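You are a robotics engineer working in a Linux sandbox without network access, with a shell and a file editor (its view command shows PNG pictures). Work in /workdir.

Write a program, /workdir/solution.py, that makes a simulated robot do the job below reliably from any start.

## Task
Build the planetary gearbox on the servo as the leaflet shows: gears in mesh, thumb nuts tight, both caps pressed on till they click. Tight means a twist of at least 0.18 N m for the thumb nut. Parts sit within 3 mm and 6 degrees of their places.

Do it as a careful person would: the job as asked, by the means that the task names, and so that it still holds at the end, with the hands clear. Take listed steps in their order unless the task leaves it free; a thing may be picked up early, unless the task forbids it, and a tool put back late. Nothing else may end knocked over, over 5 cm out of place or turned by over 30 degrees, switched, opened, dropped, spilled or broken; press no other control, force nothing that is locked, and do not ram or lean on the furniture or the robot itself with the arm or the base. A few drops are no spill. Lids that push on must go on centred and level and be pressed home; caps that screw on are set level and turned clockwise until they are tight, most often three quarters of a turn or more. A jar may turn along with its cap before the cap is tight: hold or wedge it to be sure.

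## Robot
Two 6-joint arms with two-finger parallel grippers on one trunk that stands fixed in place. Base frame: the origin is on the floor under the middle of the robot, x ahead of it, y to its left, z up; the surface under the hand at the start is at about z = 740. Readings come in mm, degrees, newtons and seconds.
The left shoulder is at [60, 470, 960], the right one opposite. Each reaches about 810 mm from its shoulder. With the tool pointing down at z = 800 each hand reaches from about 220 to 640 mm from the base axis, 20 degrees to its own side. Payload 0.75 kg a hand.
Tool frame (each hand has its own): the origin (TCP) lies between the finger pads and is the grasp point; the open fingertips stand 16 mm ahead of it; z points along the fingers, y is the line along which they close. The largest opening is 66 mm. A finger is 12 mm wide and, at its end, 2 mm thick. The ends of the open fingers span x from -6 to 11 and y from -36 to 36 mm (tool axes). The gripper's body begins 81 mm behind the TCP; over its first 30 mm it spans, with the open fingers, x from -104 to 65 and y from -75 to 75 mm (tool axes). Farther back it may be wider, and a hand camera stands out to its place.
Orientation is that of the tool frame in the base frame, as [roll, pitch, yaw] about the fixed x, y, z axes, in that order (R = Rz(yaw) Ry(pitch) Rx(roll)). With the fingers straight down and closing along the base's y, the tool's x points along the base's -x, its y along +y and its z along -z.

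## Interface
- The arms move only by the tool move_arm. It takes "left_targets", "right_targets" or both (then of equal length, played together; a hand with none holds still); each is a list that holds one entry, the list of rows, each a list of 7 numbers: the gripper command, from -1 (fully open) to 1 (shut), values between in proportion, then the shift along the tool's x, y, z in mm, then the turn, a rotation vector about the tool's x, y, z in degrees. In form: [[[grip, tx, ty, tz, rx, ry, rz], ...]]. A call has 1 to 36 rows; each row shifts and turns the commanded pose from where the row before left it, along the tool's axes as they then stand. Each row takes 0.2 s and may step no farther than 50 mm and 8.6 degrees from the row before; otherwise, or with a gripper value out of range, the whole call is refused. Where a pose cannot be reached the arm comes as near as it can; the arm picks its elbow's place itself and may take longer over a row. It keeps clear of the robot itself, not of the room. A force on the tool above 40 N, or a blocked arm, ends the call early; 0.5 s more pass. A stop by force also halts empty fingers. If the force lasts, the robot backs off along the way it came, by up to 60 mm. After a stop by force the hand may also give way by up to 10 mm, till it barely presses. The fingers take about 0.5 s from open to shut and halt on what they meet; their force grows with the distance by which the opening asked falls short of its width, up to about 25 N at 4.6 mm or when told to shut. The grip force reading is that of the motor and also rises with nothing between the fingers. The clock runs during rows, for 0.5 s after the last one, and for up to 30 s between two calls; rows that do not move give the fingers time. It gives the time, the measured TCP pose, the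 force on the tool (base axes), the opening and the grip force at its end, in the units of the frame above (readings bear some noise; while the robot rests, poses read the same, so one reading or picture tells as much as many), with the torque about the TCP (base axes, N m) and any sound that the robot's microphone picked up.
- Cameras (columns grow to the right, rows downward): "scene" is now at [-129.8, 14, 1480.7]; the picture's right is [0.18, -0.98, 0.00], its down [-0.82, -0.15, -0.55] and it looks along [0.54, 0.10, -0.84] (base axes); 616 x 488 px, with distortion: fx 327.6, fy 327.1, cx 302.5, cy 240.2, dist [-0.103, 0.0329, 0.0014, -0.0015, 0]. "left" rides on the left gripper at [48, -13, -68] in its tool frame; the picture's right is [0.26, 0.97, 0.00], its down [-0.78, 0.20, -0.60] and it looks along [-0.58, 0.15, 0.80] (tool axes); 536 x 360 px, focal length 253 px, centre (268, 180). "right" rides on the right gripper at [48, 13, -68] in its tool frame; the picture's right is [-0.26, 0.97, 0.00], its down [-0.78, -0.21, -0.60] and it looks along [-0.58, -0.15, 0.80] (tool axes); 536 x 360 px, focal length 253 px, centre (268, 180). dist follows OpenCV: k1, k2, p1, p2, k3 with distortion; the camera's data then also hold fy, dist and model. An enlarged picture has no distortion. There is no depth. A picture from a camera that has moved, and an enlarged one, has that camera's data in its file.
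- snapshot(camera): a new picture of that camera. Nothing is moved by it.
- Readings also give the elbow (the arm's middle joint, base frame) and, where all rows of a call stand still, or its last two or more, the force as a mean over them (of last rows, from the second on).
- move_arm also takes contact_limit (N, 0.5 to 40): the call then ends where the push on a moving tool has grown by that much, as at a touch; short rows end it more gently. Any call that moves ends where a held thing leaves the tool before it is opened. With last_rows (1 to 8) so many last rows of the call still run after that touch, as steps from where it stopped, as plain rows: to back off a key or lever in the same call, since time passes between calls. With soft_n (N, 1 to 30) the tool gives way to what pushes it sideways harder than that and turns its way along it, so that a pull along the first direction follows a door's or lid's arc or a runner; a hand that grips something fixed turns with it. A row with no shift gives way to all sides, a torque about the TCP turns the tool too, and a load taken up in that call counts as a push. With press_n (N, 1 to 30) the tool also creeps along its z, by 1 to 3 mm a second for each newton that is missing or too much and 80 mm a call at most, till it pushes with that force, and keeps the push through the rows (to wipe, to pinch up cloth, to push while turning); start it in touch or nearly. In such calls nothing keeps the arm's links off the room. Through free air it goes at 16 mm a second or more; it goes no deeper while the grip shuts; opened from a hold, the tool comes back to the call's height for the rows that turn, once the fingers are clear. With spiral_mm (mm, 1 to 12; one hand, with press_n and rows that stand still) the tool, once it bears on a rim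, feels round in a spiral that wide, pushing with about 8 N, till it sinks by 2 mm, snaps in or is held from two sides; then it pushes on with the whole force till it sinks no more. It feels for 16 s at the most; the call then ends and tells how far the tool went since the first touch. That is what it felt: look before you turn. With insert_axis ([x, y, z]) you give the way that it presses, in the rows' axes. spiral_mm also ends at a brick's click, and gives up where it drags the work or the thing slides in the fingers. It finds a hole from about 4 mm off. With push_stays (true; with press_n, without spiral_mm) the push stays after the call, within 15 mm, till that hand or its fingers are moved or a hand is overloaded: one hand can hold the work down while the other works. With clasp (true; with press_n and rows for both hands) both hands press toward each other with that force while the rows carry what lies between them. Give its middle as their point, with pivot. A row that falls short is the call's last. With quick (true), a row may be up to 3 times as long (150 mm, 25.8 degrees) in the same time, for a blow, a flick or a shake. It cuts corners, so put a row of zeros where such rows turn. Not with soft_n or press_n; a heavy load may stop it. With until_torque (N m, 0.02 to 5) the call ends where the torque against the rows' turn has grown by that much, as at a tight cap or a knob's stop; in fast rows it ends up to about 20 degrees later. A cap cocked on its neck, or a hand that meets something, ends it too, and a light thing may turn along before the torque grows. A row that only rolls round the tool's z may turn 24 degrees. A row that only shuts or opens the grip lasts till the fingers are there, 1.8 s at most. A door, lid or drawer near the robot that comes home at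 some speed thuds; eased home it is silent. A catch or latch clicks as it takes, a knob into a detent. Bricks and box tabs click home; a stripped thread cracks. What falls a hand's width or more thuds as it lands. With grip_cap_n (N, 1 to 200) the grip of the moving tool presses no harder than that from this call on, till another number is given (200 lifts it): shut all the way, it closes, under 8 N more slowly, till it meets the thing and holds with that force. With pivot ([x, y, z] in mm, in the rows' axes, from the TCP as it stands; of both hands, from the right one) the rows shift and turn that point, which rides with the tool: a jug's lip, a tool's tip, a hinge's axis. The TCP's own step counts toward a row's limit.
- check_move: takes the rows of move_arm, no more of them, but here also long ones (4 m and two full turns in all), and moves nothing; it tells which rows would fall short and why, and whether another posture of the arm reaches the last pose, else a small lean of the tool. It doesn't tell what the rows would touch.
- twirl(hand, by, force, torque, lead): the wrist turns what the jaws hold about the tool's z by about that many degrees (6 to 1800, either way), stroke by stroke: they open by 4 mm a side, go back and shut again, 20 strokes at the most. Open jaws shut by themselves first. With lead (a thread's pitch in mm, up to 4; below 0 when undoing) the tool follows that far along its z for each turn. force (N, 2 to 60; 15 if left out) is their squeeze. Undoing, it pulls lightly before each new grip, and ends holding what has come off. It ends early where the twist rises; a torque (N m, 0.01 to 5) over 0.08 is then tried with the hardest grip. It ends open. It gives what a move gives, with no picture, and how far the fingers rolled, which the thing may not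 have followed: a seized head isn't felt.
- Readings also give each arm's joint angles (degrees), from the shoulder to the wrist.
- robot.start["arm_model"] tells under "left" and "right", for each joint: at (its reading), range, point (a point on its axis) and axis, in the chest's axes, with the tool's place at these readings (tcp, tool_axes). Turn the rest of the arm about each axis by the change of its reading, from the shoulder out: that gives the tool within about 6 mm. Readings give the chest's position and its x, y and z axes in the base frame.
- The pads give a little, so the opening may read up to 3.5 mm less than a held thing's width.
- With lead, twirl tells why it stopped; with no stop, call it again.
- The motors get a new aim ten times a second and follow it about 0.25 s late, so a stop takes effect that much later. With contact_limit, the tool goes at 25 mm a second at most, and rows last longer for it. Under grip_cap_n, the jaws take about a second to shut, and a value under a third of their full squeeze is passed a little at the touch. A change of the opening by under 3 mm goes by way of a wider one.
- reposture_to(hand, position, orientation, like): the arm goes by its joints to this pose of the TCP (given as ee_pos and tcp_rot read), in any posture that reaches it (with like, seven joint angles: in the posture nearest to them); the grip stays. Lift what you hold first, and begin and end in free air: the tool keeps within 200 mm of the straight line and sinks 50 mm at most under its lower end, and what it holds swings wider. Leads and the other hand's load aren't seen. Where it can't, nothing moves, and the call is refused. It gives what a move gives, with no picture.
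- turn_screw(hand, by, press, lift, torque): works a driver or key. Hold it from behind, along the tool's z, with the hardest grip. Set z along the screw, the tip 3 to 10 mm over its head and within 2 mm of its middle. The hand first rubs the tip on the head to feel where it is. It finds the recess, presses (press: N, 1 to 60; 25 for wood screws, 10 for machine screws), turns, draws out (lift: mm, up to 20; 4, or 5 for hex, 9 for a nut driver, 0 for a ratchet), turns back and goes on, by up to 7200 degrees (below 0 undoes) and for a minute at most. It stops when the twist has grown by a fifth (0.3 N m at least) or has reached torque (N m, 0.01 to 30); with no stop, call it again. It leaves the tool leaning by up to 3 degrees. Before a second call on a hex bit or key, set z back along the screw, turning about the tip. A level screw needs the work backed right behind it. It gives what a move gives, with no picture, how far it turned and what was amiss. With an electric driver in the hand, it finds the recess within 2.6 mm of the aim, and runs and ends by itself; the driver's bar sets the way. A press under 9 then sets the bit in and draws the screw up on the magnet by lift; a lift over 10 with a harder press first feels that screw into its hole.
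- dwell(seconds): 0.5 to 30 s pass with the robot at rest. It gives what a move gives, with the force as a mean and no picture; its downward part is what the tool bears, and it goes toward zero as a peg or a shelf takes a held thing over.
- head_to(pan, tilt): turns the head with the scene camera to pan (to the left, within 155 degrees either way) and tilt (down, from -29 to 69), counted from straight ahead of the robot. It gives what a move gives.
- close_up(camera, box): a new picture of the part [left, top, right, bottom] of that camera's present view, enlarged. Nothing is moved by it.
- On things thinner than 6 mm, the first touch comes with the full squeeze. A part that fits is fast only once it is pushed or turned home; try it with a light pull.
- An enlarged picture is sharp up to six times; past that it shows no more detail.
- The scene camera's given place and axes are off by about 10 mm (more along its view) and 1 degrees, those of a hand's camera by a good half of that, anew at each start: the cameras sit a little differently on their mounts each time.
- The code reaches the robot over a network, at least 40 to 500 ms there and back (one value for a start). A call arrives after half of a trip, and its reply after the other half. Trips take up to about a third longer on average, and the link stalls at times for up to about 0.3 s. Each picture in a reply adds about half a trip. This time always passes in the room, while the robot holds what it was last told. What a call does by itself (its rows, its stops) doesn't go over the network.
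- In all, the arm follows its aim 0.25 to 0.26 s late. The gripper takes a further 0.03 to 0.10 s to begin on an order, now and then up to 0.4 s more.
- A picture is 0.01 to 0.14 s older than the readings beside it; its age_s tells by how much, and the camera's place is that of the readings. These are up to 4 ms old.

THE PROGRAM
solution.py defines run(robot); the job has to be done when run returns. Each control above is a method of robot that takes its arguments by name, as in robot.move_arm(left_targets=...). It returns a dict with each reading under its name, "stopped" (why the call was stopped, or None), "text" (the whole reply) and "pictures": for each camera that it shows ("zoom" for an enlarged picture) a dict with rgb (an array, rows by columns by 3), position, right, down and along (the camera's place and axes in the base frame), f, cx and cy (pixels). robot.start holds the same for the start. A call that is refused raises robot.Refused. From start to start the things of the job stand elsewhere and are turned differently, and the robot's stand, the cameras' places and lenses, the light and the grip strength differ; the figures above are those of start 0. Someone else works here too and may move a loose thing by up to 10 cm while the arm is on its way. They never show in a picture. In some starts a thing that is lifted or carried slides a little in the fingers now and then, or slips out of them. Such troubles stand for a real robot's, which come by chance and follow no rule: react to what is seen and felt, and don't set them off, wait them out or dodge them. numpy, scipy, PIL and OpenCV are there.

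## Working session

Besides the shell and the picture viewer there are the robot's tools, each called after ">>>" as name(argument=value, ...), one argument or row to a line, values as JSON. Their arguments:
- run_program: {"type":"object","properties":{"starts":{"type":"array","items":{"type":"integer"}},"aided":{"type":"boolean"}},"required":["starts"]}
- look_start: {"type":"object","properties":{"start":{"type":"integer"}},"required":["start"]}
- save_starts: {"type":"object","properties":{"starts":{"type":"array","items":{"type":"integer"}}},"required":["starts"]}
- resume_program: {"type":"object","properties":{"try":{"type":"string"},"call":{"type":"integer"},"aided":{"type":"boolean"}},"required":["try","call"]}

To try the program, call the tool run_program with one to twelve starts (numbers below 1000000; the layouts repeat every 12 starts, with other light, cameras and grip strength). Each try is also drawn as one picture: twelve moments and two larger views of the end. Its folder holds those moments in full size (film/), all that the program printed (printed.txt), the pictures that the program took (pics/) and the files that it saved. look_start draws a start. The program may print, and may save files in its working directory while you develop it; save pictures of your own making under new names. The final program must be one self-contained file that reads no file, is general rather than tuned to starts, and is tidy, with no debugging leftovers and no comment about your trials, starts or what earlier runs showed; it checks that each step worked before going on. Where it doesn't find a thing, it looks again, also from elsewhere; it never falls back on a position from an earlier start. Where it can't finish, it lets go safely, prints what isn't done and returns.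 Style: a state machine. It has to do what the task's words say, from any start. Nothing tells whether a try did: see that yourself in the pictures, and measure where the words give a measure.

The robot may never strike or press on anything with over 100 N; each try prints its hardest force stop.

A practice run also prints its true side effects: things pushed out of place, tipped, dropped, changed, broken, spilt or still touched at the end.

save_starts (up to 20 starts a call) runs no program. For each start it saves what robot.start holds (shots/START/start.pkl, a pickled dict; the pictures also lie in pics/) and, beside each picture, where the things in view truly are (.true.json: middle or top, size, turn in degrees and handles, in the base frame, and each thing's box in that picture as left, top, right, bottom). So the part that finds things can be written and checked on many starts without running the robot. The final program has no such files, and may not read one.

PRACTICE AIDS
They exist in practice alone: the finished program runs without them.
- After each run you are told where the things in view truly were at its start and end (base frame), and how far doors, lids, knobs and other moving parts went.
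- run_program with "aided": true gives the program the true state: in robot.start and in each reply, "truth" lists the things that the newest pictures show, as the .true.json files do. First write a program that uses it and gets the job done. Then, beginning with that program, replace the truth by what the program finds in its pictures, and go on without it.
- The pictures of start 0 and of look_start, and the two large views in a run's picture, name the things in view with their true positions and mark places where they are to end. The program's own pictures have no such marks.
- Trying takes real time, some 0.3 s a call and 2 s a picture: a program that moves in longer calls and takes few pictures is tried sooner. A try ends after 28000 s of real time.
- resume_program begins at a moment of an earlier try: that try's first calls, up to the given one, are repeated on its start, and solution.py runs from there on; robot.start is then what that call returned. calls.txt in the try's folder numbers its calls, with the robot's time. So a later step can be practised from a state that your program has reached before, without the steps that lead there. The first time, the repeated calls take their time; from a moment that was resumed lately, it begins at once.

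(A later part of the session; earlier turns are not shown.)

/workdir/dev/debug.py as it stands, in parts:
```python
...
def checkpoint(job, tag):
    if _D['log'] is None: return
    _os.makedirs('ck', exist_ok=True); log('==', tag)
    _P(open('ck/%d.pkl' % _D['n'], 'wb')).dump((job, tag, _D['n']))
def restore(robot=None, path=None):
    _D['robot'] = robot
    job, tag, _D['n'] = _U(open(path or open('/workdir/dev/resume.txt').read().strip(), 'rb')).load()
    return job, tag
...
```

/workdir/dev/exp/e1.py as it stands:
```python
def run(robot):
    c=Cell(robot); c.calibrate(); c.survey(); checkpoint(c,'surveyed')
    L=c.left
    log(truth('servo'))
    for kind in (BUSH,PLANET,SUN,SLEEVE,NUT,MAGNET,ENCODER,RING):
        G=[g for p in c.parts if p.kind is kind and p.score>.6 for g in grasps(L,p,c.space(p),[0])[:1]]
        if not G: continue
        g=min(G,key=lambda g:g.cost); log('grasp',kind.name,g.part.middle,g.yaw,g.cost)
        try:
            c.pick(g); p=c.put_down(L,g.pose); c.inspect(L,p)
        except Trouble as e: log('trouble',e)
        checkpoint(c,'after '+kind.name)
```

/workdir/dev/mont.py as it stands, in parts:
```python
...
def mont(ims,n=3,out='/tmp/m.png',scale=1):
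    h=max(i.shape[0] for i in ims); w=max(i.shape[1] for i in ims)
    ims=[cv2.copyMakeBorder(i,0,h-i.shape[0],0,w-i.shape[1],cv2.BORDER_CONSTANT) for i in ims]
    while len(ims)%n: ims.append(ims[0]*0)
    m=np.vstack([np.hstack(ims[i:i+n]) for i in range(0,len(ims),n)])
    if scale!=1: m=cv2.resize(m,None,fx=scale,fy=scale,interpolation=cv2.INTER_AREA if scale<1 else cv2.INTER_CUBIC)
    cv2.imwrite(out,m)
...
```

```bash
cd /workdir/dev
cut -c1-210 ../runs/007_start0/log.txt | grep -v 'times; it' | sed -n '15,75p'; grep -h 'gripped\|trouble\|real' ../runs/007_start*/log.txt | cut -c1-120
cat > dm.py <<'E'
import sys,glob
from mont import *
fs=[f for a in sys.argv[3:] for f in sorted(glob.glob('/workdir/runs/'+a))]; print(len(fs))
mont([cv2.imread(f) for f in fs[:30]],int(sys.argv[1]),scale=float(sys.argv[2]))
E
python3 dm.py 4 .7 '007_start0/dbg/*load.jpg' '007_start3/dbg/*load.jpg'
```

```text
  42   71.4 calibration [0.3 0.4 0.8 1.4 2.  0.7 1.  0.5 0.5 0.9 0.9 0.9 0.7 0.9 0.6] [ 1.07  0.52 -0.5  -4.87  1.36  0.81 -0.19 -1.37 -1.31  0.3   0.25 -0.01  1.08  0.69 -0.99 -1.04 -1.2  -0.08  4.3   7.28  6.
  48   71.4 survey cover[ 611. -126.  758.] 0.94; encoder[289. -34. 747.] 0.90; ring ge[593. 295. 756.] 0.89; magnet [354. 215. 746.] 0.94; planet [301. 183. 750.] 0.78; thumb n[350. -39. 746.] 0.78; spacer [32
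  48   71.4 == surveyed
  48   71.4 [('gearbox s', [540.0, 120.0, 794.0], 0, -90.0)]
  48   71.4 grasp flanged bush [419.06 198.18 758.51] -37.12 0.21
  50   80.4 inspect flanged bush 0.75 moved [-0.45 -0.97  1.25] lean 0.08 z 0.96
  51   82.3    settle [-0.82  0.78 -0.37] 0.31 [-0.03  0.2  -0.47  0.13  0.41  0.15] [ 1  1  1  1 -1 -1]
  52   84.4    settle [-0.34 -0.56 -0.55] 0.10 [-0.07 -0.03 -0.08 -0.04  0.2  -0.03] [ 1  1 -1  1 -1  1]
  53   85.8 gripped 11.00 24.90 [-0.53 -0.89  0.89  0.21 -0.1  -0.19]
  56   89.6 load 0.71 0.52 shift [-0.72  0.21 -0.11 -0.26 -0.08  0.28] pose [-0.   -0.01 -1.    1.33  0.28 24.99] sd [ 0.24  0.11  0.55  0.44  0.44 31.62]
  57   91.5    settle [-0.29  1.58 -1.29] 0.64 [ 0.1  -0.31  0.3   0.11 -0.59 -0.16] [ 1  1  1  1 -1 -1]
  58   93.2 put down [ 0.21  0.57 -0.67 -0.05  0.12  0.01] [-0.9  2.1 11.6]
  61   96.7 inspect flanged bush 0.75 moved [-0.2   0.25  0.62] lean 0.12 z 0.62
  61   96.7 == after flanged bush
  61   96.7 grasp planet gear [500.62 396.04 758.73] -9.53 0.24
  63   99.5 inspect planet gear 0.71 moved [-0.54 -0.34  0.76] lean 0.23 z 0.68
  64  101.3    settle [-1.46  1.79 -0.8 ] 0.52 [ 0.28  0.1  -0.38 -0.21  0.17  0.89] [-1  1  1 -1 -1 -1]
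  65  102.5    settle [-0.6   1.05 -2.06] 0.20 [ 0.08 -0.19 -0.14  0.1   0.22 -0.13] [ 1  1 -1 -1 -1  1]
  66  103.6    settle [ 0.57 -0.81  0.82] 0.38 [-0.13  0.19 -0.17  0.11  0.34 -0.12] [ 1 -1 -1 -1 -1  1]
  67  105.3    settle [-0.72 -0.57 -0.31] 0.35 [-0.12  0.14 -0.36  0.08  0.39  0.13] [-1  1  1  1 -1 -1]
  68  106.6 gripped 19.10 24.70 [ 0.92 -0.43  0.9  -0.07 -0.08  0.29]
  71  110.5 load 0.67 0.68 shift [-0.75  0.1   1.09 -0.16  0.22  0.05] pose [-0.01 -0.   -1.   -0.06  0.15 30.69] sd [ 0.43  0.38  0.42  1.05  0.74 31.62]
  72  112.4    settle [-0.63  0.02 -0.71] 0.46 [-0.03 -0.19  0.19  0.04 -0.36  0.23] [-1  1 -1 -1 -1  1]
  73  114.1 put down [-0.68  0.64  0.56  0.02 -0.12 -0.24] [-0.5  0.2  7.6]
  76  117.6 inspect planet gear 0.72 moved [-0.63  0.11  0.61] lean 0.21 z 0.61
  76  117.6 == after planet gear
  76  117.6 grasp sun gear [329.76 273.88 754.39] -36.01 0.26
  78  120.3 inspect sun gear 0.66 moved [ 0.   -0.31  1.14] lean 0.66 z -7.78
  79  122.3    settle [ 1.66  1.97 -0.16] 0.33 [ 0.45 -0.02 -0.02 -0.02  0.11  0.79] [ 1  1  1 -1 -1  1]
  80  123.5    settle [ 1.28  1.49 -0.12] 0.25 [ 0.21  0.01 -0.05  0.31  0.14  0.09] [ 1 -1  1 -1 -1  1]
  81  124.6    settle [ 0.69  0.99 -0.22] 0.25 [ 0.08  0.01 -0.09  0.31  0.17 -0.03] [ 1 -1  1 -1 -1  1]
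  82  125.7    settle [-0.78 -0.44 -0.22] 0.49 [-0.25  0.07 -0.19  0.29  0.25 -0.04] [ 1 -1  1 -1 -1  1]
  83  127.8    settle [-0.49 -0.38 -0.24] 0.19 [-0.08  0.05 -0.18 -0.05  0.28  0.06] [-1  1  1  1 -1 -1]
  84  129.2 gripped 18.50 24.60 [ 1.26 -0.3   1.02  0.02  0.13  0.09]
  87  133.0 load 0.73 0.62 shift [-0.41  0.28  1.3   0.33  2.86  0.04] pose [-0.05  0.01 -1.    0.9   0.15 36.27] sd [ 0.33  0.22  0.33  0.49  0.47 31.62]
  88  134.9    settle [-0.44  1.43 -0.88] 0.50 [ 0.09 -0.17  0.04  0.18 -0.25  0.25] [ 1  1  1 -1 -1  1]
  89  136.7 put down [-0.33 -0.08  0.69  0.13 -0.15  0.01] [-0.6  1.8  9.9]
  92  140.1 inspect sun gear 0.68 moved [0.94 0.32 0.18] lean 1.60 z -8.82
  92  140.1 == after sun gear
  92  140.1 grasp spacer sleeve [325.38  52.25 753.43] -57.56 0.19
  94  143.0 inspect spacer sleeve 0.85 moved [-0.05 -0.7   0.07] lean 0.30 z -9.30
  95  144.9    settle [-0.66 -1.21 -1.43] 0.37 [-0.18 -0.22  0.11  0.12  0.18  0.11] [-1  1  1  1 -1 -1]
  96  146.0    settle [-1.84 -0.28 -1.86] 0.27 [-0.16 -0.12 -0.19 -0.1   0.23  0.14] [-1 -1  1  1 -1 -1]
  97  147.2    settle [-0.34  0.09 -0.17] 0.13 [ 0.01  0.08 -0.18 -0.11  0.19  0.12] [-1 -1  1  1 -1 -1]
  98  149.3    settle [-0.21  1.8  -1.59] 0.18 [ 0.1   0.2  -0.77 -0.02  0.74  0.07] [-1  1  1 -1 -1  1]
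  99  150.4    settle [-0.46  1.26 -1.3 ] 0.33 [-0.06 -0.07 -0.16  0.26  0.   -0.31] [ 1  1 -1 -1  1  1]
 100  151.6    settle [ 0.   -0.01  0.8 ] 0.36 [-0.11 -0.07  0.32  0.3  -0.49 -0.24] [ 1 -1 -1 -1  1  1]
 101  152.9 gripped 13.90 25.20 [-0.47 -0.21 -1.39 -0.25  0.15  0.04]
 104  156.7 load 0.80 0.62 shift [-0.59  0.15 -1.1  -0.23 -0.37  0.19] pose [ 0.01  0.   -1.    1.13  0.26 35.31] sd [ 0.14  0.11  0.36  0.24  0.21 31.62]
 105  158.6    settle [ 0.09  0.31 -1.6 ] 0.10 [ 0.02 -0.11 -0.15  0.04  0.3   0.08] [-1  1 -1 -1 -1  1]
 106  159.7    settle [-0.04  1.29 -0.26] 0.28 [ 0.01  0.21 -0.47  0.19  0.34 -0.32] [-1 -1  1 -1 -1  1]
 107  161.5 put down [-0.11  0.47 -0.08 -0.05 -0.2  -0.18] [-3.6  4.1  7.7]
 110  165.0 inspect spacer sleeve 0.77 moved [ 0.55  0.05 -1.14] lean 0.87 z -10.14
 110  165.0 == after spacer sleeve
 110  165.0 grasp thumb nut [479.54 315.25 754.66] -20.24 0.20
 112  168.4 inspect thumb nut 0.71 moved [-0.53 -0.69  1.  ] lean 0.09 z 0.86
 113  170.2    settle [0.55 0.62 1.04] 0.28 [ 0.05  0.22 -0.17  0.14  0.21 -0.1 ] [ 1  1  1  1 -1  1]
 114  172.4    settle [ 2.17 -0.69  0.76] 0.64 [-0.02  0.08  0.04  0.09  0.45  0.22] [ 1  1  1  1 -1 -1]
 115  173.5    settle [ 0.7  -0.08 -0.11] 0.33 [-0.02 -0.   -0.02  0.13  0.23  0.13] [ 1  1  1  1  1 -1]
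 116  174.8 gripped 24.40 24.80 [ 0.4  -0.18  0.29 -0.09  0.03  0.14]
 119  178.7 load 0.72 0.69 shift [ 0.11 -0.01  0.72 -0.14  0.11  0.  ] pose [-0.   -0.   -1.   -0.28  0.01 20.92] sd [ 0.25  0.15  0.28  0.73  0.54 31.62]
  53   85.8 gripped 11.00 24.90 [-0.53 -0.89  0.89  0.21 -0.1  -0.19]
  68  106.6 gripped 19.10 24.70 [ 0.92 -0.43  0.9  -0.07 -0.08  0.29]
  84  129.2 gripped 18.50 24.60 [ 1.26 -0.3   1.02  0.02  0.13  0.09]
 101  152.9 gripped 13.90 25.20 [-0.47 -0.21 -1.39 -0.25  0.15  0.04]
 116  174.8 gripped 24.40 24.80 [ 0.4  -0.18  0.29 -0.09  0.03  0.14]
 130  195.3 gripped 16.70 25.40 [ 0.26  0.17  0.68  0.03 -0.18 -0.26]
 147  223.7 gripped 42.90 25.10 [-0.45 -0.73  1.41 -0.28 -0.09 -0.2 ]
 165  253.3 gripped 10.40 24.60 [ 1.2  -0.23  3.05  0.1   0.22 -0.03]
 174  265.1 real 363 s, cpu 9 s
  54  103.3 gripped 10.80 27.10 [ 0.43  0.74  0.07 -0.09 -0.06 -0.12]
  72  133.4 gripped 18.90 27.00 [-0.12  0.    0.32  0.17  0.09 -0.11]
  85  158.6 gripped 18.50 27.50 [-0.17 -0.83 -0.1   0.11 -0.11  0.26]
 101  184.5 gripped 14.00 27.40 [ 0.41  0.19  0.61  0.02 -0.29  0.05]
 115  207.8 gripped 24.30 26.60 [ 0.49  0.1   1.19  0.03 -0.18 -0.09]
 130  236.2 gripped 17.00 27.00 [ 0.59  1.68  0.64  0.01 -0.21 -0.04]
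 147  267.4 gripped 42.20 27.40 [-1.11 -0.16 -4.59  0.2  -0.56  0.13]
 166  298.4 gripped 10.10 27.00 [ 0.01  0.28 -1.34 -0.05  0.11  0.02]
 175  312.2 real 431 s, cpu 10 s
16
```

View /tmp/m.png

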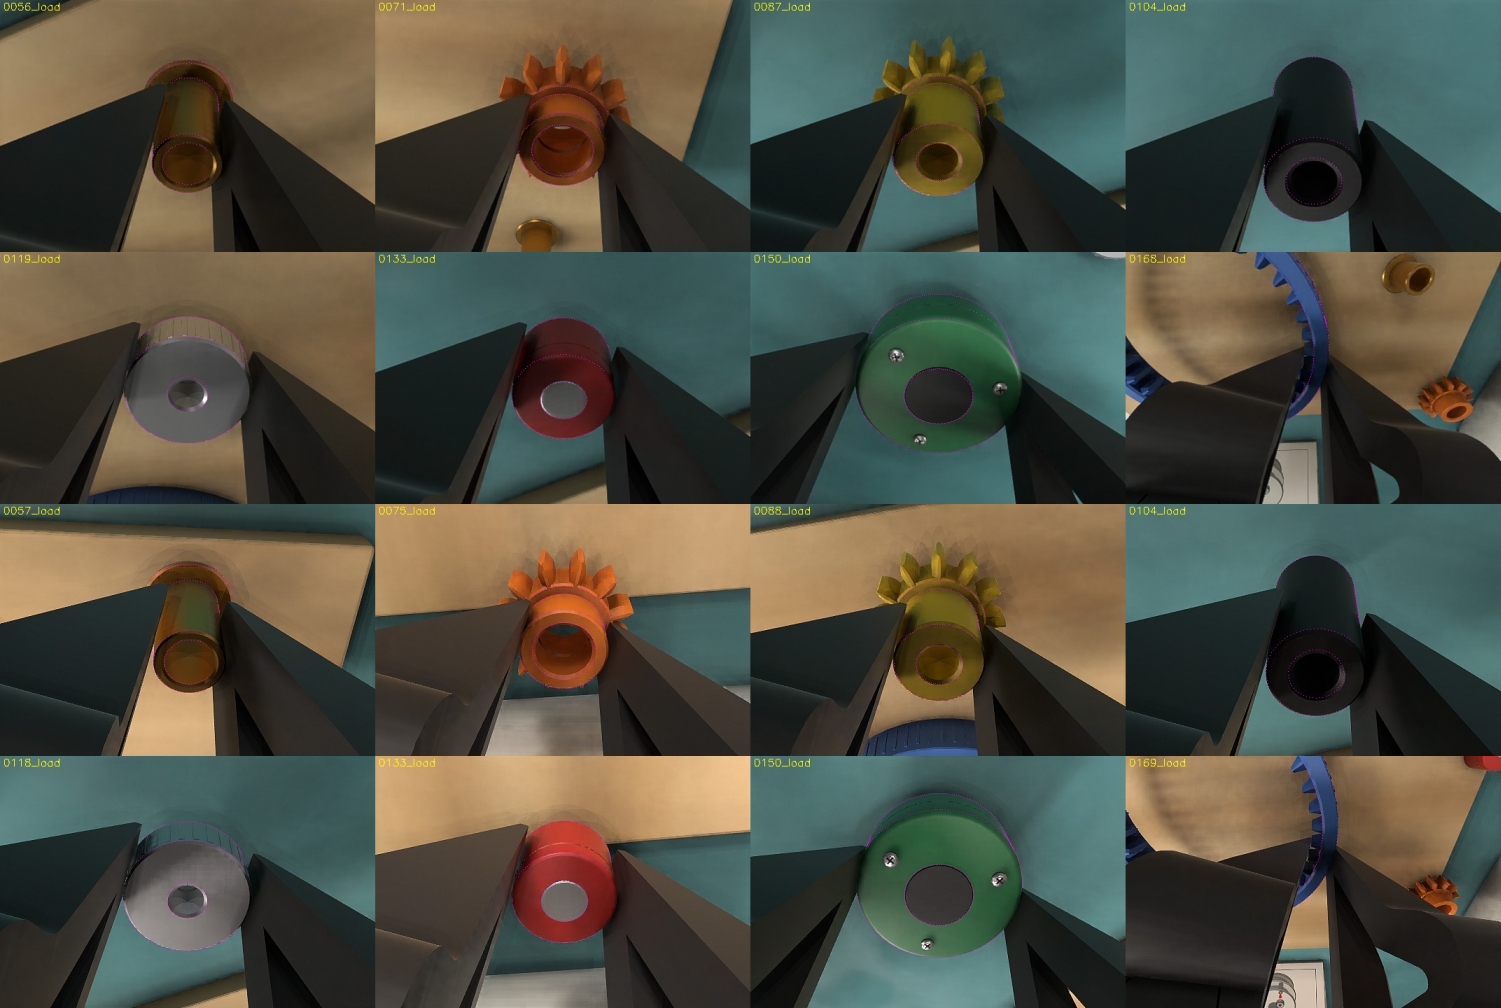

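```bash
cd /workdir; ls -la dev dev/src dev/exp; wc -l dev/src/*
```

```text
dev:
total 10440
drwxr-xr-x 4 agent agent     4096 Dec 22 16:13 .
drwxr-xr-x 7 agent agent     4096 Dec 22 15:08 ..
-rw-r--r-- 1 agent agent     2698 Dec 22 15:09 base0.py
-rw-r--r-- 1 agent agent     3161 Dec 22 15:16 base1.py
-rw-r--r-- 1 agent agent      640 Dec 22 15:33 build.py
-rw-r--r-- 1 agent agent     7976 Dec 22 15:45 cal6.pkl
-rw-r--r-- 1 agent agent      514 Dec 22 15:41 d6.py
-rw-r--r-- 1 agent agent     3551 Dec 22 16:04 debug.py
-rw-r--r-- 1 agent agent      208 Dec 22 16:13 dm.py
drwxr-xr-x 2 agent agent     4096 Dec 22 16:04 exp
-rw-r--r-- 1 agent agent     1736 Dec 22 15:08 k0.py
-rw-r--r-- 1 agent agent      352 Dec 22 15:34 lay.py
-rw-r--r-- 1 agent agent    67448 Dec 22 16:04 lib.py
-rw-r--r-- 1 agent agent     1531 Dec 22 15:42 mont.py
-rw-r--r-- 1 agent agent     3806 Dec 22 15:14 servo_ba.py
-rw-r--r-- 1 agent agent     1254 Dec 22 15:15 servo_ba2.py
drwxr-xr-x 2 agent agent     4096 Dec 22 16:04 src
-rw-r--r-- 1 agent agent 10483261 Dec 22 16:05 sur6.pkl
-rw-r--r-- 1 agent agent     2106 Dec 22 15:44 t_cal.py
-rw-r--r-- 1 agent agent     2356 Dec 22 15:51 t_col.py
-rw-r--r-- 1 agent agent     4246 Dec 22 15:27 t_fing.py
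-rw-r--r-- 1 agent agent     1640 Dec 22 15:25 t_kin.py
-rw-r--r-- 1 agent agent     1304 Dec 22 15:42 t_lag.py
-rw-r--r-- 1 agent agent     1530 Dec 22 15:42 t_noise.py
-rw-r--r-- 1 agent agent     3259 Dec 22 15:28 t_parts.py
-rw-r--r-- 1 agent agent     2066 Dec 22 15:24 t_servo.py
-rw-r--r-- 1 agent agent     1793 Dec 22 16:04 t_sur.py
-rw-r--r-- 1 agent agent     6210 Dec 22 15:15 v0.py
-rw-r--r-- 1 agent agent    12321 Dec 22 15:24 vis.py

dev/exp:
total 16
drwxr-xr-x 2 agent agent 4096 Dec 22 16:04 .
drwxr-xr-x 4 agent agent 4096 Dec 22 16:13 ..
-rw-r--r-- 1 agent agent 2921 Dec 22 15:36 collect.py
-rw-r--r-- 1 agent agent  571 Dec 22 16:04 e1.py

dev/src:
total 92
drwxr-xr-x 2 agent agent  4096 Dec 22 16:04 .
drwxr-xr-x 4 agent agent  4096 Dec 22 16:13 ..
-rw-r--r-- 1 agent agent   620 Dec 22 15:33 00_head.py
-rw-r--r-- 1 agent agent  2087 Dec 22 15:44 10_geom.py
-rw-r--r-- 1 agent agent 14097 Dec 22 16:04 20_vision.py
-rw-r--r-- 1 agent agent  7001 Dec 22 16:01 30_parts.py
-rw-r--r-- 1 agent agent 11098 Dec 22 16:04 40_arm.py
-rw-r--r-- 1 agent agent  4621 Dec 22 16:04 50_calib.py
-rw-r--r-- 1 agent agent  8495 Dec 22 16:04 60_bench.py
-rw-r--r-- 1 agent agent  5715 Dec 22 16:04 70_plan.py
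-rw-r--r-- 1 agent agent 10145 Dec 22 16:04 80_cell.py
   20 dev/src/00_head.py
   72 dev/src/10_geom.py
  267 dev/src/20_vision.py
  124 dev/src/30_parts.py
  215 dev/src/40_arm.py
   91 dev/src/50_calib.py
  158 dev/src/60_bench.py
  115 dev/src/70_plan.py
  195 dev/src/80_cell.py
 1257 total
```

```bash
cd /workdir/dev; cat src/00_head* src/10_geom* src/20_vision*
```

```text
"""Builds the planetary gearbox on the servo, in the leaflet's order.

Units are mm, degrees and newtons; poses are 4 x 4 matrices in the base frame unless named otherwise.
"""
import itertools

import cv2
import numpy as np
from numpy.linalg import inv, norm
from scipy.optimize import least_squares
from scipy.spatial.transform import Rotation

cv2.setNumThreads(1)

EDGE_SLOPE = 0.04     # step of log brightness per pixel that counts as half an edge
EDGE_NOISE = 3.0      # pixels of doubt per edge point, allowing for errors that neighbours share


class Trouble(Exception):
    """A step did not go as planned."""
# ---------------------------------------------------------------- geometry

def rot(axis, degrees):
    return Rotation.from_euler(axis, degrees, degrees=True).as_matrix()


def rotvec(matrix):
    return np.degrees(Rotation.from_matrix(matrix).as_rotvec())


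def frame(position=(0, 0, 0), axes=np.eye(3)):
    pose = np.eye(4)
    pose[:3, :3], pose[:3, 3] = axes, position
    return pose


def nudge(step):
    """Pose of a small motion: shift in mm, then rotation vector in degrees."""
    return frame(step[:3], cv2.Rodrigues(np.radians(np.asarray(step[3:6], float)))[0])


def gap(a, b):
    """The small motion that leads from pose a to pose b, in a's axes."""
    step = inv(a) @ b
    return np.r_[step[:3, 3], rotvec(step[:3, :3])]


def carry_over(pose):
    """The matrix that restates a small motion of a frame in the axes in which `pose` gives that frame."""
    axes = pose[:3, :3]
    return np.block([[axes, np.radians(np.cross(pose[:3, 3], axes.T).T)], [np.zeros((3, 3)), axes]])


def doubt(deviations, pose=np.eye(4)):
    """Covariance of a small motion, from its standard deviations in the frame that `pose` gives."""
    root = carry_over(pose) * np.asarray(deviations, float)
    return root @ root.T


def place(pose, points):
    return np.asarray(points, float) @ pose[:3, :3].T + pose[:3, 3]


def polar(radius, degrees):
    return radius * np.array([np.cos(np.radians(degrees)), np.sin(np.radians(degrees))])


def bearing(vector):
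    return np.degrees(np.arctan2(vector[1], vector[0]))


def wrap(degrees, period=360.0):
    return (degrees + period / 2) % period - period / 2


def raised(pose, height):
    return frame((0, 0, height)) @ pose


def lean(pose):
    """Angle between a pose's z axis and the vertical."""
    return np.degrees(np.arccos(np.clip(pose[2, 2], -1, 1)))


def about_y(radians):
    cos, sin = np.cos(radians), np.sin(radians)
    return np.array([[cos, 0, sin], [0, 1, 0], [-sin, 0, cos]])


def about_z(radians):
    cos, sin = np.cos(radians), np.sin(radians)
    return np.array([[cos, -sin, 0], [sin, cos, 0], [0, 0, 1]])
# ---------------------------------------------------------------- fitting models to pictures

class Shape:
    """Upright bodies of revolution, given as (x, y, profile).

    A profile runs upward round the outside. Its rows hold radius, height and the weights of three
    kinds of edge: the rim as an outline, the rim as a crease, and the flank that starts there.
    """

    def __init__(self, bodies, blockers=(), spacing=0.8):
        self.bodies = [(np.array([x, y, 0.0]), np.array(profile, float)) for x, y, profile in bodies]
        self.solids = [(x, y, min(a[0], b[0]), a[1], b[1]) for x, y, profile in bodies
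                       for a, b in zip(profile, profile[1:]) if b[1] > a[1] + 0.5 and min(a[0], b[0]) > 0.5]
        self.solids += list(blockers)
        self.spacing = spacing

    def edges(self, eye):
        """Points, tangents and weights of the edges that an eye at this place sees."""
        found = []
        for centre, profile in self.bodies:
            found += self._lathe(centre, profile, eye - centre)
        points, tangents, weights = (np.concatenate(part) for part in zip(*found))
        keep = weights > 0
        keep[keep] = ~hidden(points[keep], eye, self.solids)
        return points[keep], tangents[keep], weights[keep]

    def _lathe(self, centre, profile, eye):
        runs = np.diff(profile[:, :2], axis=0)
        normals = runs[:, ::-1] * [1, -1] / norm(runs, axis=1)[:, None]
        for k, (r, z, outline, crease, flank) in enumerate(profile[:-1]):
            if k and (outline or crease):
                count = int(np.clip(2 * np.pi * r / self.spacing, 24, 240))
                angle = np.arange(count) * 2 * np.pi / count
                cos, sin = np.cos(angle), np.sin(angle)
                out, up = eye[0] * cos + eye[1] * sin - r, eye[2] - z
                before, after = (n[0] * out + n[1] * up > 0 for n in normals[k - 1:k + 1])
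                convex = runs[k - 1, 0] * runs[k, 1] > runs[k - 1, 1] * runs[k, 0]
                yield (centre + np.c_[r * cos, r * sin, np.full(count, z)], np.c_[-sin, cos, 0 * sin],
                       np.where(before & after, crease, outline * convex * (before ^ after)))
            if flank:
                grazing = (r - normals[k, 1] * (eye[2] - z) / normals[k, 0]) / np.hypot(*eye[:2])
                length = norm(runs[k])
                share = np.linspace(0, 1, int(length / self.spacing) + 4)[1:-1, None]
                for side in (-1, 1) if abs(grazing) < 1 else ():
                    angle = np.arctan2(eye[1], eye[0]) + side * np.arccos(grazing)
                    spread = np.array([[np.cos(angle), np.sin(angle), 0], [0, 0, 1]])
                    yield (centre + (profile[k, :2] + share * runs[k]) @ spread,
                           np.tile(runs[k] @ spread / length, (len(share), 1)), np.full(len(share), flank))


def hidden(points, eye, solids, skin=0.25):
    """Which points lie behind one of the upright cylinders (x, y, radius, bottom, top)."""
    if not len(solids):
        return np.zeros(len(points), bool)
    x, y, radius, bottom, top = np.array(solids, float).T[:, :, None]
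    ray = eye - points
    dx, dy = points[:, 0] - x, points[:, 1] - y
    a = ray[:, 0] ** 2 + ray[:, 1] ** 2
    b = dx * ray[:, 0] + dy * ray[:, 1]
    root = b * b - a * (dx * dx + dy * dy - (radius - skin) ** 2)
    half = np.sqrt(np.maximum(root, 0))
    low, high = (bottom + skin - points[:, 2]) / ray[:, 2], (top - skin - points[:, 2]) / ray[:, 2]
    enter = np.maximum(np.maximum((-b - half) / a, np.minimum(low, high)), 0)
    leave = np.minimum((-b + half) / a, np.maximum(low, high))
    return ((root > 0) & (leave > enter)).any(axis=0)


def disc(radius):
    return cv2.getStructuringElement(cv2.MORPH_ELLIPSE, (2 * int(radius) + 1,) * 2)


def drum(*rims):
    """Points round level circles, each given as (radius, height)."""
    return np.array([[*polar(radius, angle), height] for radius, height in rims for angle in range(0, 360, 15)])


class View:
    """A picture without distortion, the camera's pose (`eye`) and the colour that grey has in it."""

    def __init__(self, picture, eye, grey):
        self.rgb, self.eye, self.grey = picture["rgb"], eye, grey
        self.f = picture["f"]
        self.centre = np.array([picture["cx"], picture["cy"]])
        self.size = np.array(self.rgb.shape[1::-1])
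        self.tone = np.log(cv2.GaussianBlur(self.rgb.astype(np.float32), (0, 0), 0.8) + 18)
        self.free = np.ones(self.rgb.shape[:2], np.uint8)
        self._slopes, self._hsv, self._masks = None, None, {}

    def project(self, points):
        return points[:, :2] / points[:, 2:] * self.f + self.centre

    def pixels(self, points):
        """Where points of the base frame show."""
        return self.project(place(inv(self.eye), points))

    def meet(self, pixel, height):
        """The point at a given height that a pixel shows."""
        ray = self.eye[:3, :3] @ np.r_[(pixel - self.centre) / self.f, 1]
        return self.eye[:3, 3] + ray * (height - self.eye[2, 3]) / min(ray[2], -0.05)

    def coloured(self, colour):
        """The mask of pixels within ranges of hue, saturation and brightness."""
        if self._hsv is None:
            smooth = cv2.GaussianBlur(self.rgb.astype(np.float32), (0, 0), 0.7)
            self._hsv = cv2.cvtColor(smooth / self.grey.astype(np.float32), cv2.COLOR_RGB2HSV)
            self._hsv[self._hsv[:, :, 0] > 320, 0] -= 360
        if colour not in self._masks:
            self._masks[colour] = cv2.inRange(self._hsv, colour[0::2], colour[1::2]) // 255
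        return self._masks[colour]

    def patch(self, points):
        """The mask of the convex patch that these points (camera axes) cover."""
        hull = cv2.convexHull(np.clip(self.project(points), -9000, 9000).astype(np.int32))
        return cv2.fillConvexPoly(np.zeros_like(self.free), hull, 1)

    def blank(self, points, margin=3):
        """Leaves out the patch that these points cover."""
        self.free[cv2.dilate(self.patch(points), disc(margin)) > 0] = 0
        self._slopes = None

    def usable(self, pixels):
        inside = ((pixels > 2) & (pixels < self.size - 3)).all(axis=1)
        u, v = np.clip(pixels, 0, self.size - 1).astype(int).T
        return inside & (self.free[v, u] > 0)

    def trace(self, shape, pose):
        """The shape's edges at a pose: model points, pixels, normals in the picture, weights."""
        points, tangents, weights = shape.edges(inv(pose)[:3, 3])
        pixels = self.project(place(pose, points))
        along = self.project(place(pose, points + 0.01 * tangents)) - pixels
        normals = along[:, ::-1] * [1, -1] / norm(along, axis=1)[:, None]
        return points, pixels, normals, weights

    def steps(self, pixels, normals, reach):
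        """Places and strengths (0 to 1) of the colour steps along each normal."""
        offsets = np.arange(-reach - 1.5, reach + 1.6, 0.5)
        line = pixels[:, None] + offsets[:, None] * normals[:, None]
        across = 1.5 * normals[:, None, ::-1] * [1, -1]
        tone = sum(cv2.remap(self.tone, (line + k * across).astype(np.float32), None, cv2.INTER_LINEAR,
                             borderMode=cv2.BORDER_REPLICATE) for k in (-1, 0, 1)) / 3
        slope = norm(tone[:, 4:] - tone[:, :-4], axis=2) / 2
        left, mid, right = slope[:, :-2], slope[:, 1:-1], slope[:, 2:]
        peak = (mid >= left) & (mid > right)
        where = offsets[3:-3] + 0.25 * (left - right) / np.where(peak, left - 2 * mid + right, -1)
        return where, peak * mid ** 2 / (mid ** 2 + EDGE_SLOPE ** 2)

    def slopes(self):
        """Edge strength at half size for eight directions of the normal."""
        if self._slopes is None:
            small = cv2.resize(self.tone, None, fx=0.5, fy=0.5, interpolation=cv2.INTER_AREA)
            gx, gy = (cv2.Sobel(small, cv2.CV_32F, *order, scale=1 / 16) for order in ((1, 0), (0, 1)))
            xx, xy, yy = ((a * b).sum(axis=2) for a, b in ((gx, gx), (gx, gy), (gy, gy)))
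            power = xx + yy
            strength = power / (power + EDGE_SLOPE ** 2) * self.free[::2, ::2]
            maps = []
            for angle in np.arange(8) * np.pi / 8:
                c, s = np.cos(angle), np.sin(angle)
                share = (c * c * xx + 2 * c * s * xy + s * s * yy) / (power + 1e-9)
                maps.append(cv2.GaussianBlur((strength * share ** 4).astype(np.float32), (0, 0), 1.0))
            self._slopes = np.array(maps)
        return self._slopes

    def slide(self, pixels, normals, weights, reach):
        """Edge score of an outline for every shift of up to `reach` pixels, in steps of two."""
        half = int(reach / 2) + 1
        maps = self.slopes()
        bins = np.round(np.arctan2(normals[:, 1], normals[:, 0]) * 8 / np.pi).astype(int) % 8
        corners = np.round((pixels - 0.5) / 2).astype(int) - half
        score = np.zeros((2 * half + 1, 2 * half + 1), np.float32)
        for (u, v), direction, weight in zip(corners.tolist(), bins.tolist(), weights.tolist()):
            if min(u, v) > -2 * half:
                window = maps[direction, max(v, 0):v + 2 * half + 1, max(u, 0):u + 2 * half + 1]
                score[max(-v, 0):, max(-u, 0):][:window.shape[0], :window.shape[1]] += weight * window
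        return score / weights.sum(), half


def camera_pose(picture):
    u, _, v = np.linalg.svd(np.array([picture["right"], picture["down"], picture["along"]]).T)
    return frame(picture["position"], u @ v)


class Camera:
    """One of the robot's cameras."""

    def __init__(self, robot, name, picture):
        self.robot, self.name = robot, name
        self.focal, self.centre = picture["f"], np.array([picture["cx"], picture["cy"]])
        self.size = np.array(picture["rgb"].shape[1::-1])
        self.grey = np.full(3, 180.0)

    def look(self, eye, point=None, radius=0.0):
        """The whole picture, or a close-up that holds a ball round a point."""
        middle, half = self.size / 2, self.size / 2
        if point is not None:
            x, y, z = place(inv(eye), point)
            half = half * np.clip(2 * radius * self.focal / max(z, 1) / self.size[1], 1 / 6, 1)
            middle = np.clip(np.array([x, y]) / max(z, 1) * self.focal + self.centre, half, self.size - half)
        box = [*map(float, middle - half), *map(float, middle + half)]
        return View(self.robot.close_up(camera=self.name, box=box)["pictures"]["zoom"], eye, self.grey)


def pixel_jacobian(view, pose, points):
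    """How the pixels of model points move with a small motion of the model: (points, 2, 6)."""
    seen = place(pose, points)
    lens = np.zeros((len(points), 2, 3))
    lens[:, 0, 0] = lens[:, 1, 1] = 1
    lens[:, :, 2] = -seen[:, :2] / seen[:, 2:]
    shift = lens * (view.f / seen[:, 2])[:, None, None] @ pose[:3, :3]
    return np.concatenate([shift, np.radians(np.cross(points[:, None], shift))], axis=2)


class Fit:
    """A model's pose in the camera's axes, how well the picture supports it, and how surely."""

    def __init__(self, pose, score, share, info):
        self.pose, self.score, self.share, self.info = pose, score, share, info


def refine(sights, pose, prior, spread, widths=(4, 3, 2, 1.5, 1, 1)):
    """Draws a model onto the edges near it, in pairs (view, shape). `spread` is the prior pose's covariance."""
    stiffness = inv(spread)
    fit = Fit(pose, 0.0, 0.0, np.zeros((6, 6)))
    for width in widths:
        rows, offsets, strengths, weights, total = [], [], [], [], 0
        for view, shape in sights:
            points, pixels, normals, weight = view.trace(shape, pose)
            keep = view.usable(pixels)
            total += weight.sum()
            if keep.any():
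                where, strength = view.steps(pixels[keep], normals[keep], int(2.5 * width + 1))
                rows.append(np.einsum("ni,nij->nj", normals[keep], pixel_jacobian(view, pose, points[keep])))
                offsets.append(where), strengths.append(strength), weights.append(weight[keep])
        if not rows:
            return fit
        rows, offsets, strengths, weights = map(np.concatenate, (rows, offsets, strengths, weights))
        step, pull = np.zeros(6), stiffness @ gap(pose, prior)
        for _ in range(4):
            miss = offsets - (rows @ step)[:, None]
            odds = strengths * np.exp(-0.5 * (miss / width) ** 2)
            trust = weights / (odds.sum(axis=1) + 0.15) / (EDGE_NOISE * width) ** 2
            info = (rows.T * (trust * odds.sum(axis=1))) @ rows
            step = np.linalg.solve(info + stiffness, rows.T @ (trust * (odds * offsets).sum(axis=1)) + pull)
        pose = pose @ nudge(step)
        fit = Fit(pose, weights @ odds.max(axis=1) / weights.sum(), weights.sum() / total, info)
    return fit


def search(view, shape, poses, spread, reach, keep=3):
    """Finds a model up to `reach` mm across the view from one of the poses. Best fit first."""
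    stiffness = inv(spread)
    leads = []
    for pose in poses:
        points, pixels, normals, weights = view.trace(shape, pose)
        pick = slice(None, None, max(1, len(points) // 250))
        score, half = view.slide(pixels[pick], normals[pick], weights[pick], reach * view.f / pose[2, 3])
        peaks = np.argwhere(score == cv2.dilate(score, np.ones((5, 5))))
        for v, u in peaks[np.argsort(-score[tuple(peaks.T)])[:keep]]:
            leads.append((score[v, u], pose, 2.0 * (np.array([u, v]) - half), points[pick]))
    fits = []
    for _, prior, shift, points in sorted(leads, key=lambda lead: -lead[0])[:keep]:
        pose, goal = prior, view.project(place(prior, points)) + shift
        for _ in range(2):
            rows = pixel_jacobian(view, pose, points).reshape(-1, 6) / np.sqrt(len(points))
            miss = (goal - view.project(place(pose, points))).ravel() / np.sqrt(len(points))
            pose = pose @ nudge(np.linalg.solve(rows.T @ rows + stiffness, rows.T @ miss + stiffness @ gap(pose, prior)))
        fits.append(refine([(view, shape)], pose, prior, spread))
    return sorted(fits, key=lambda fit: -fit.score * fit.share)
```

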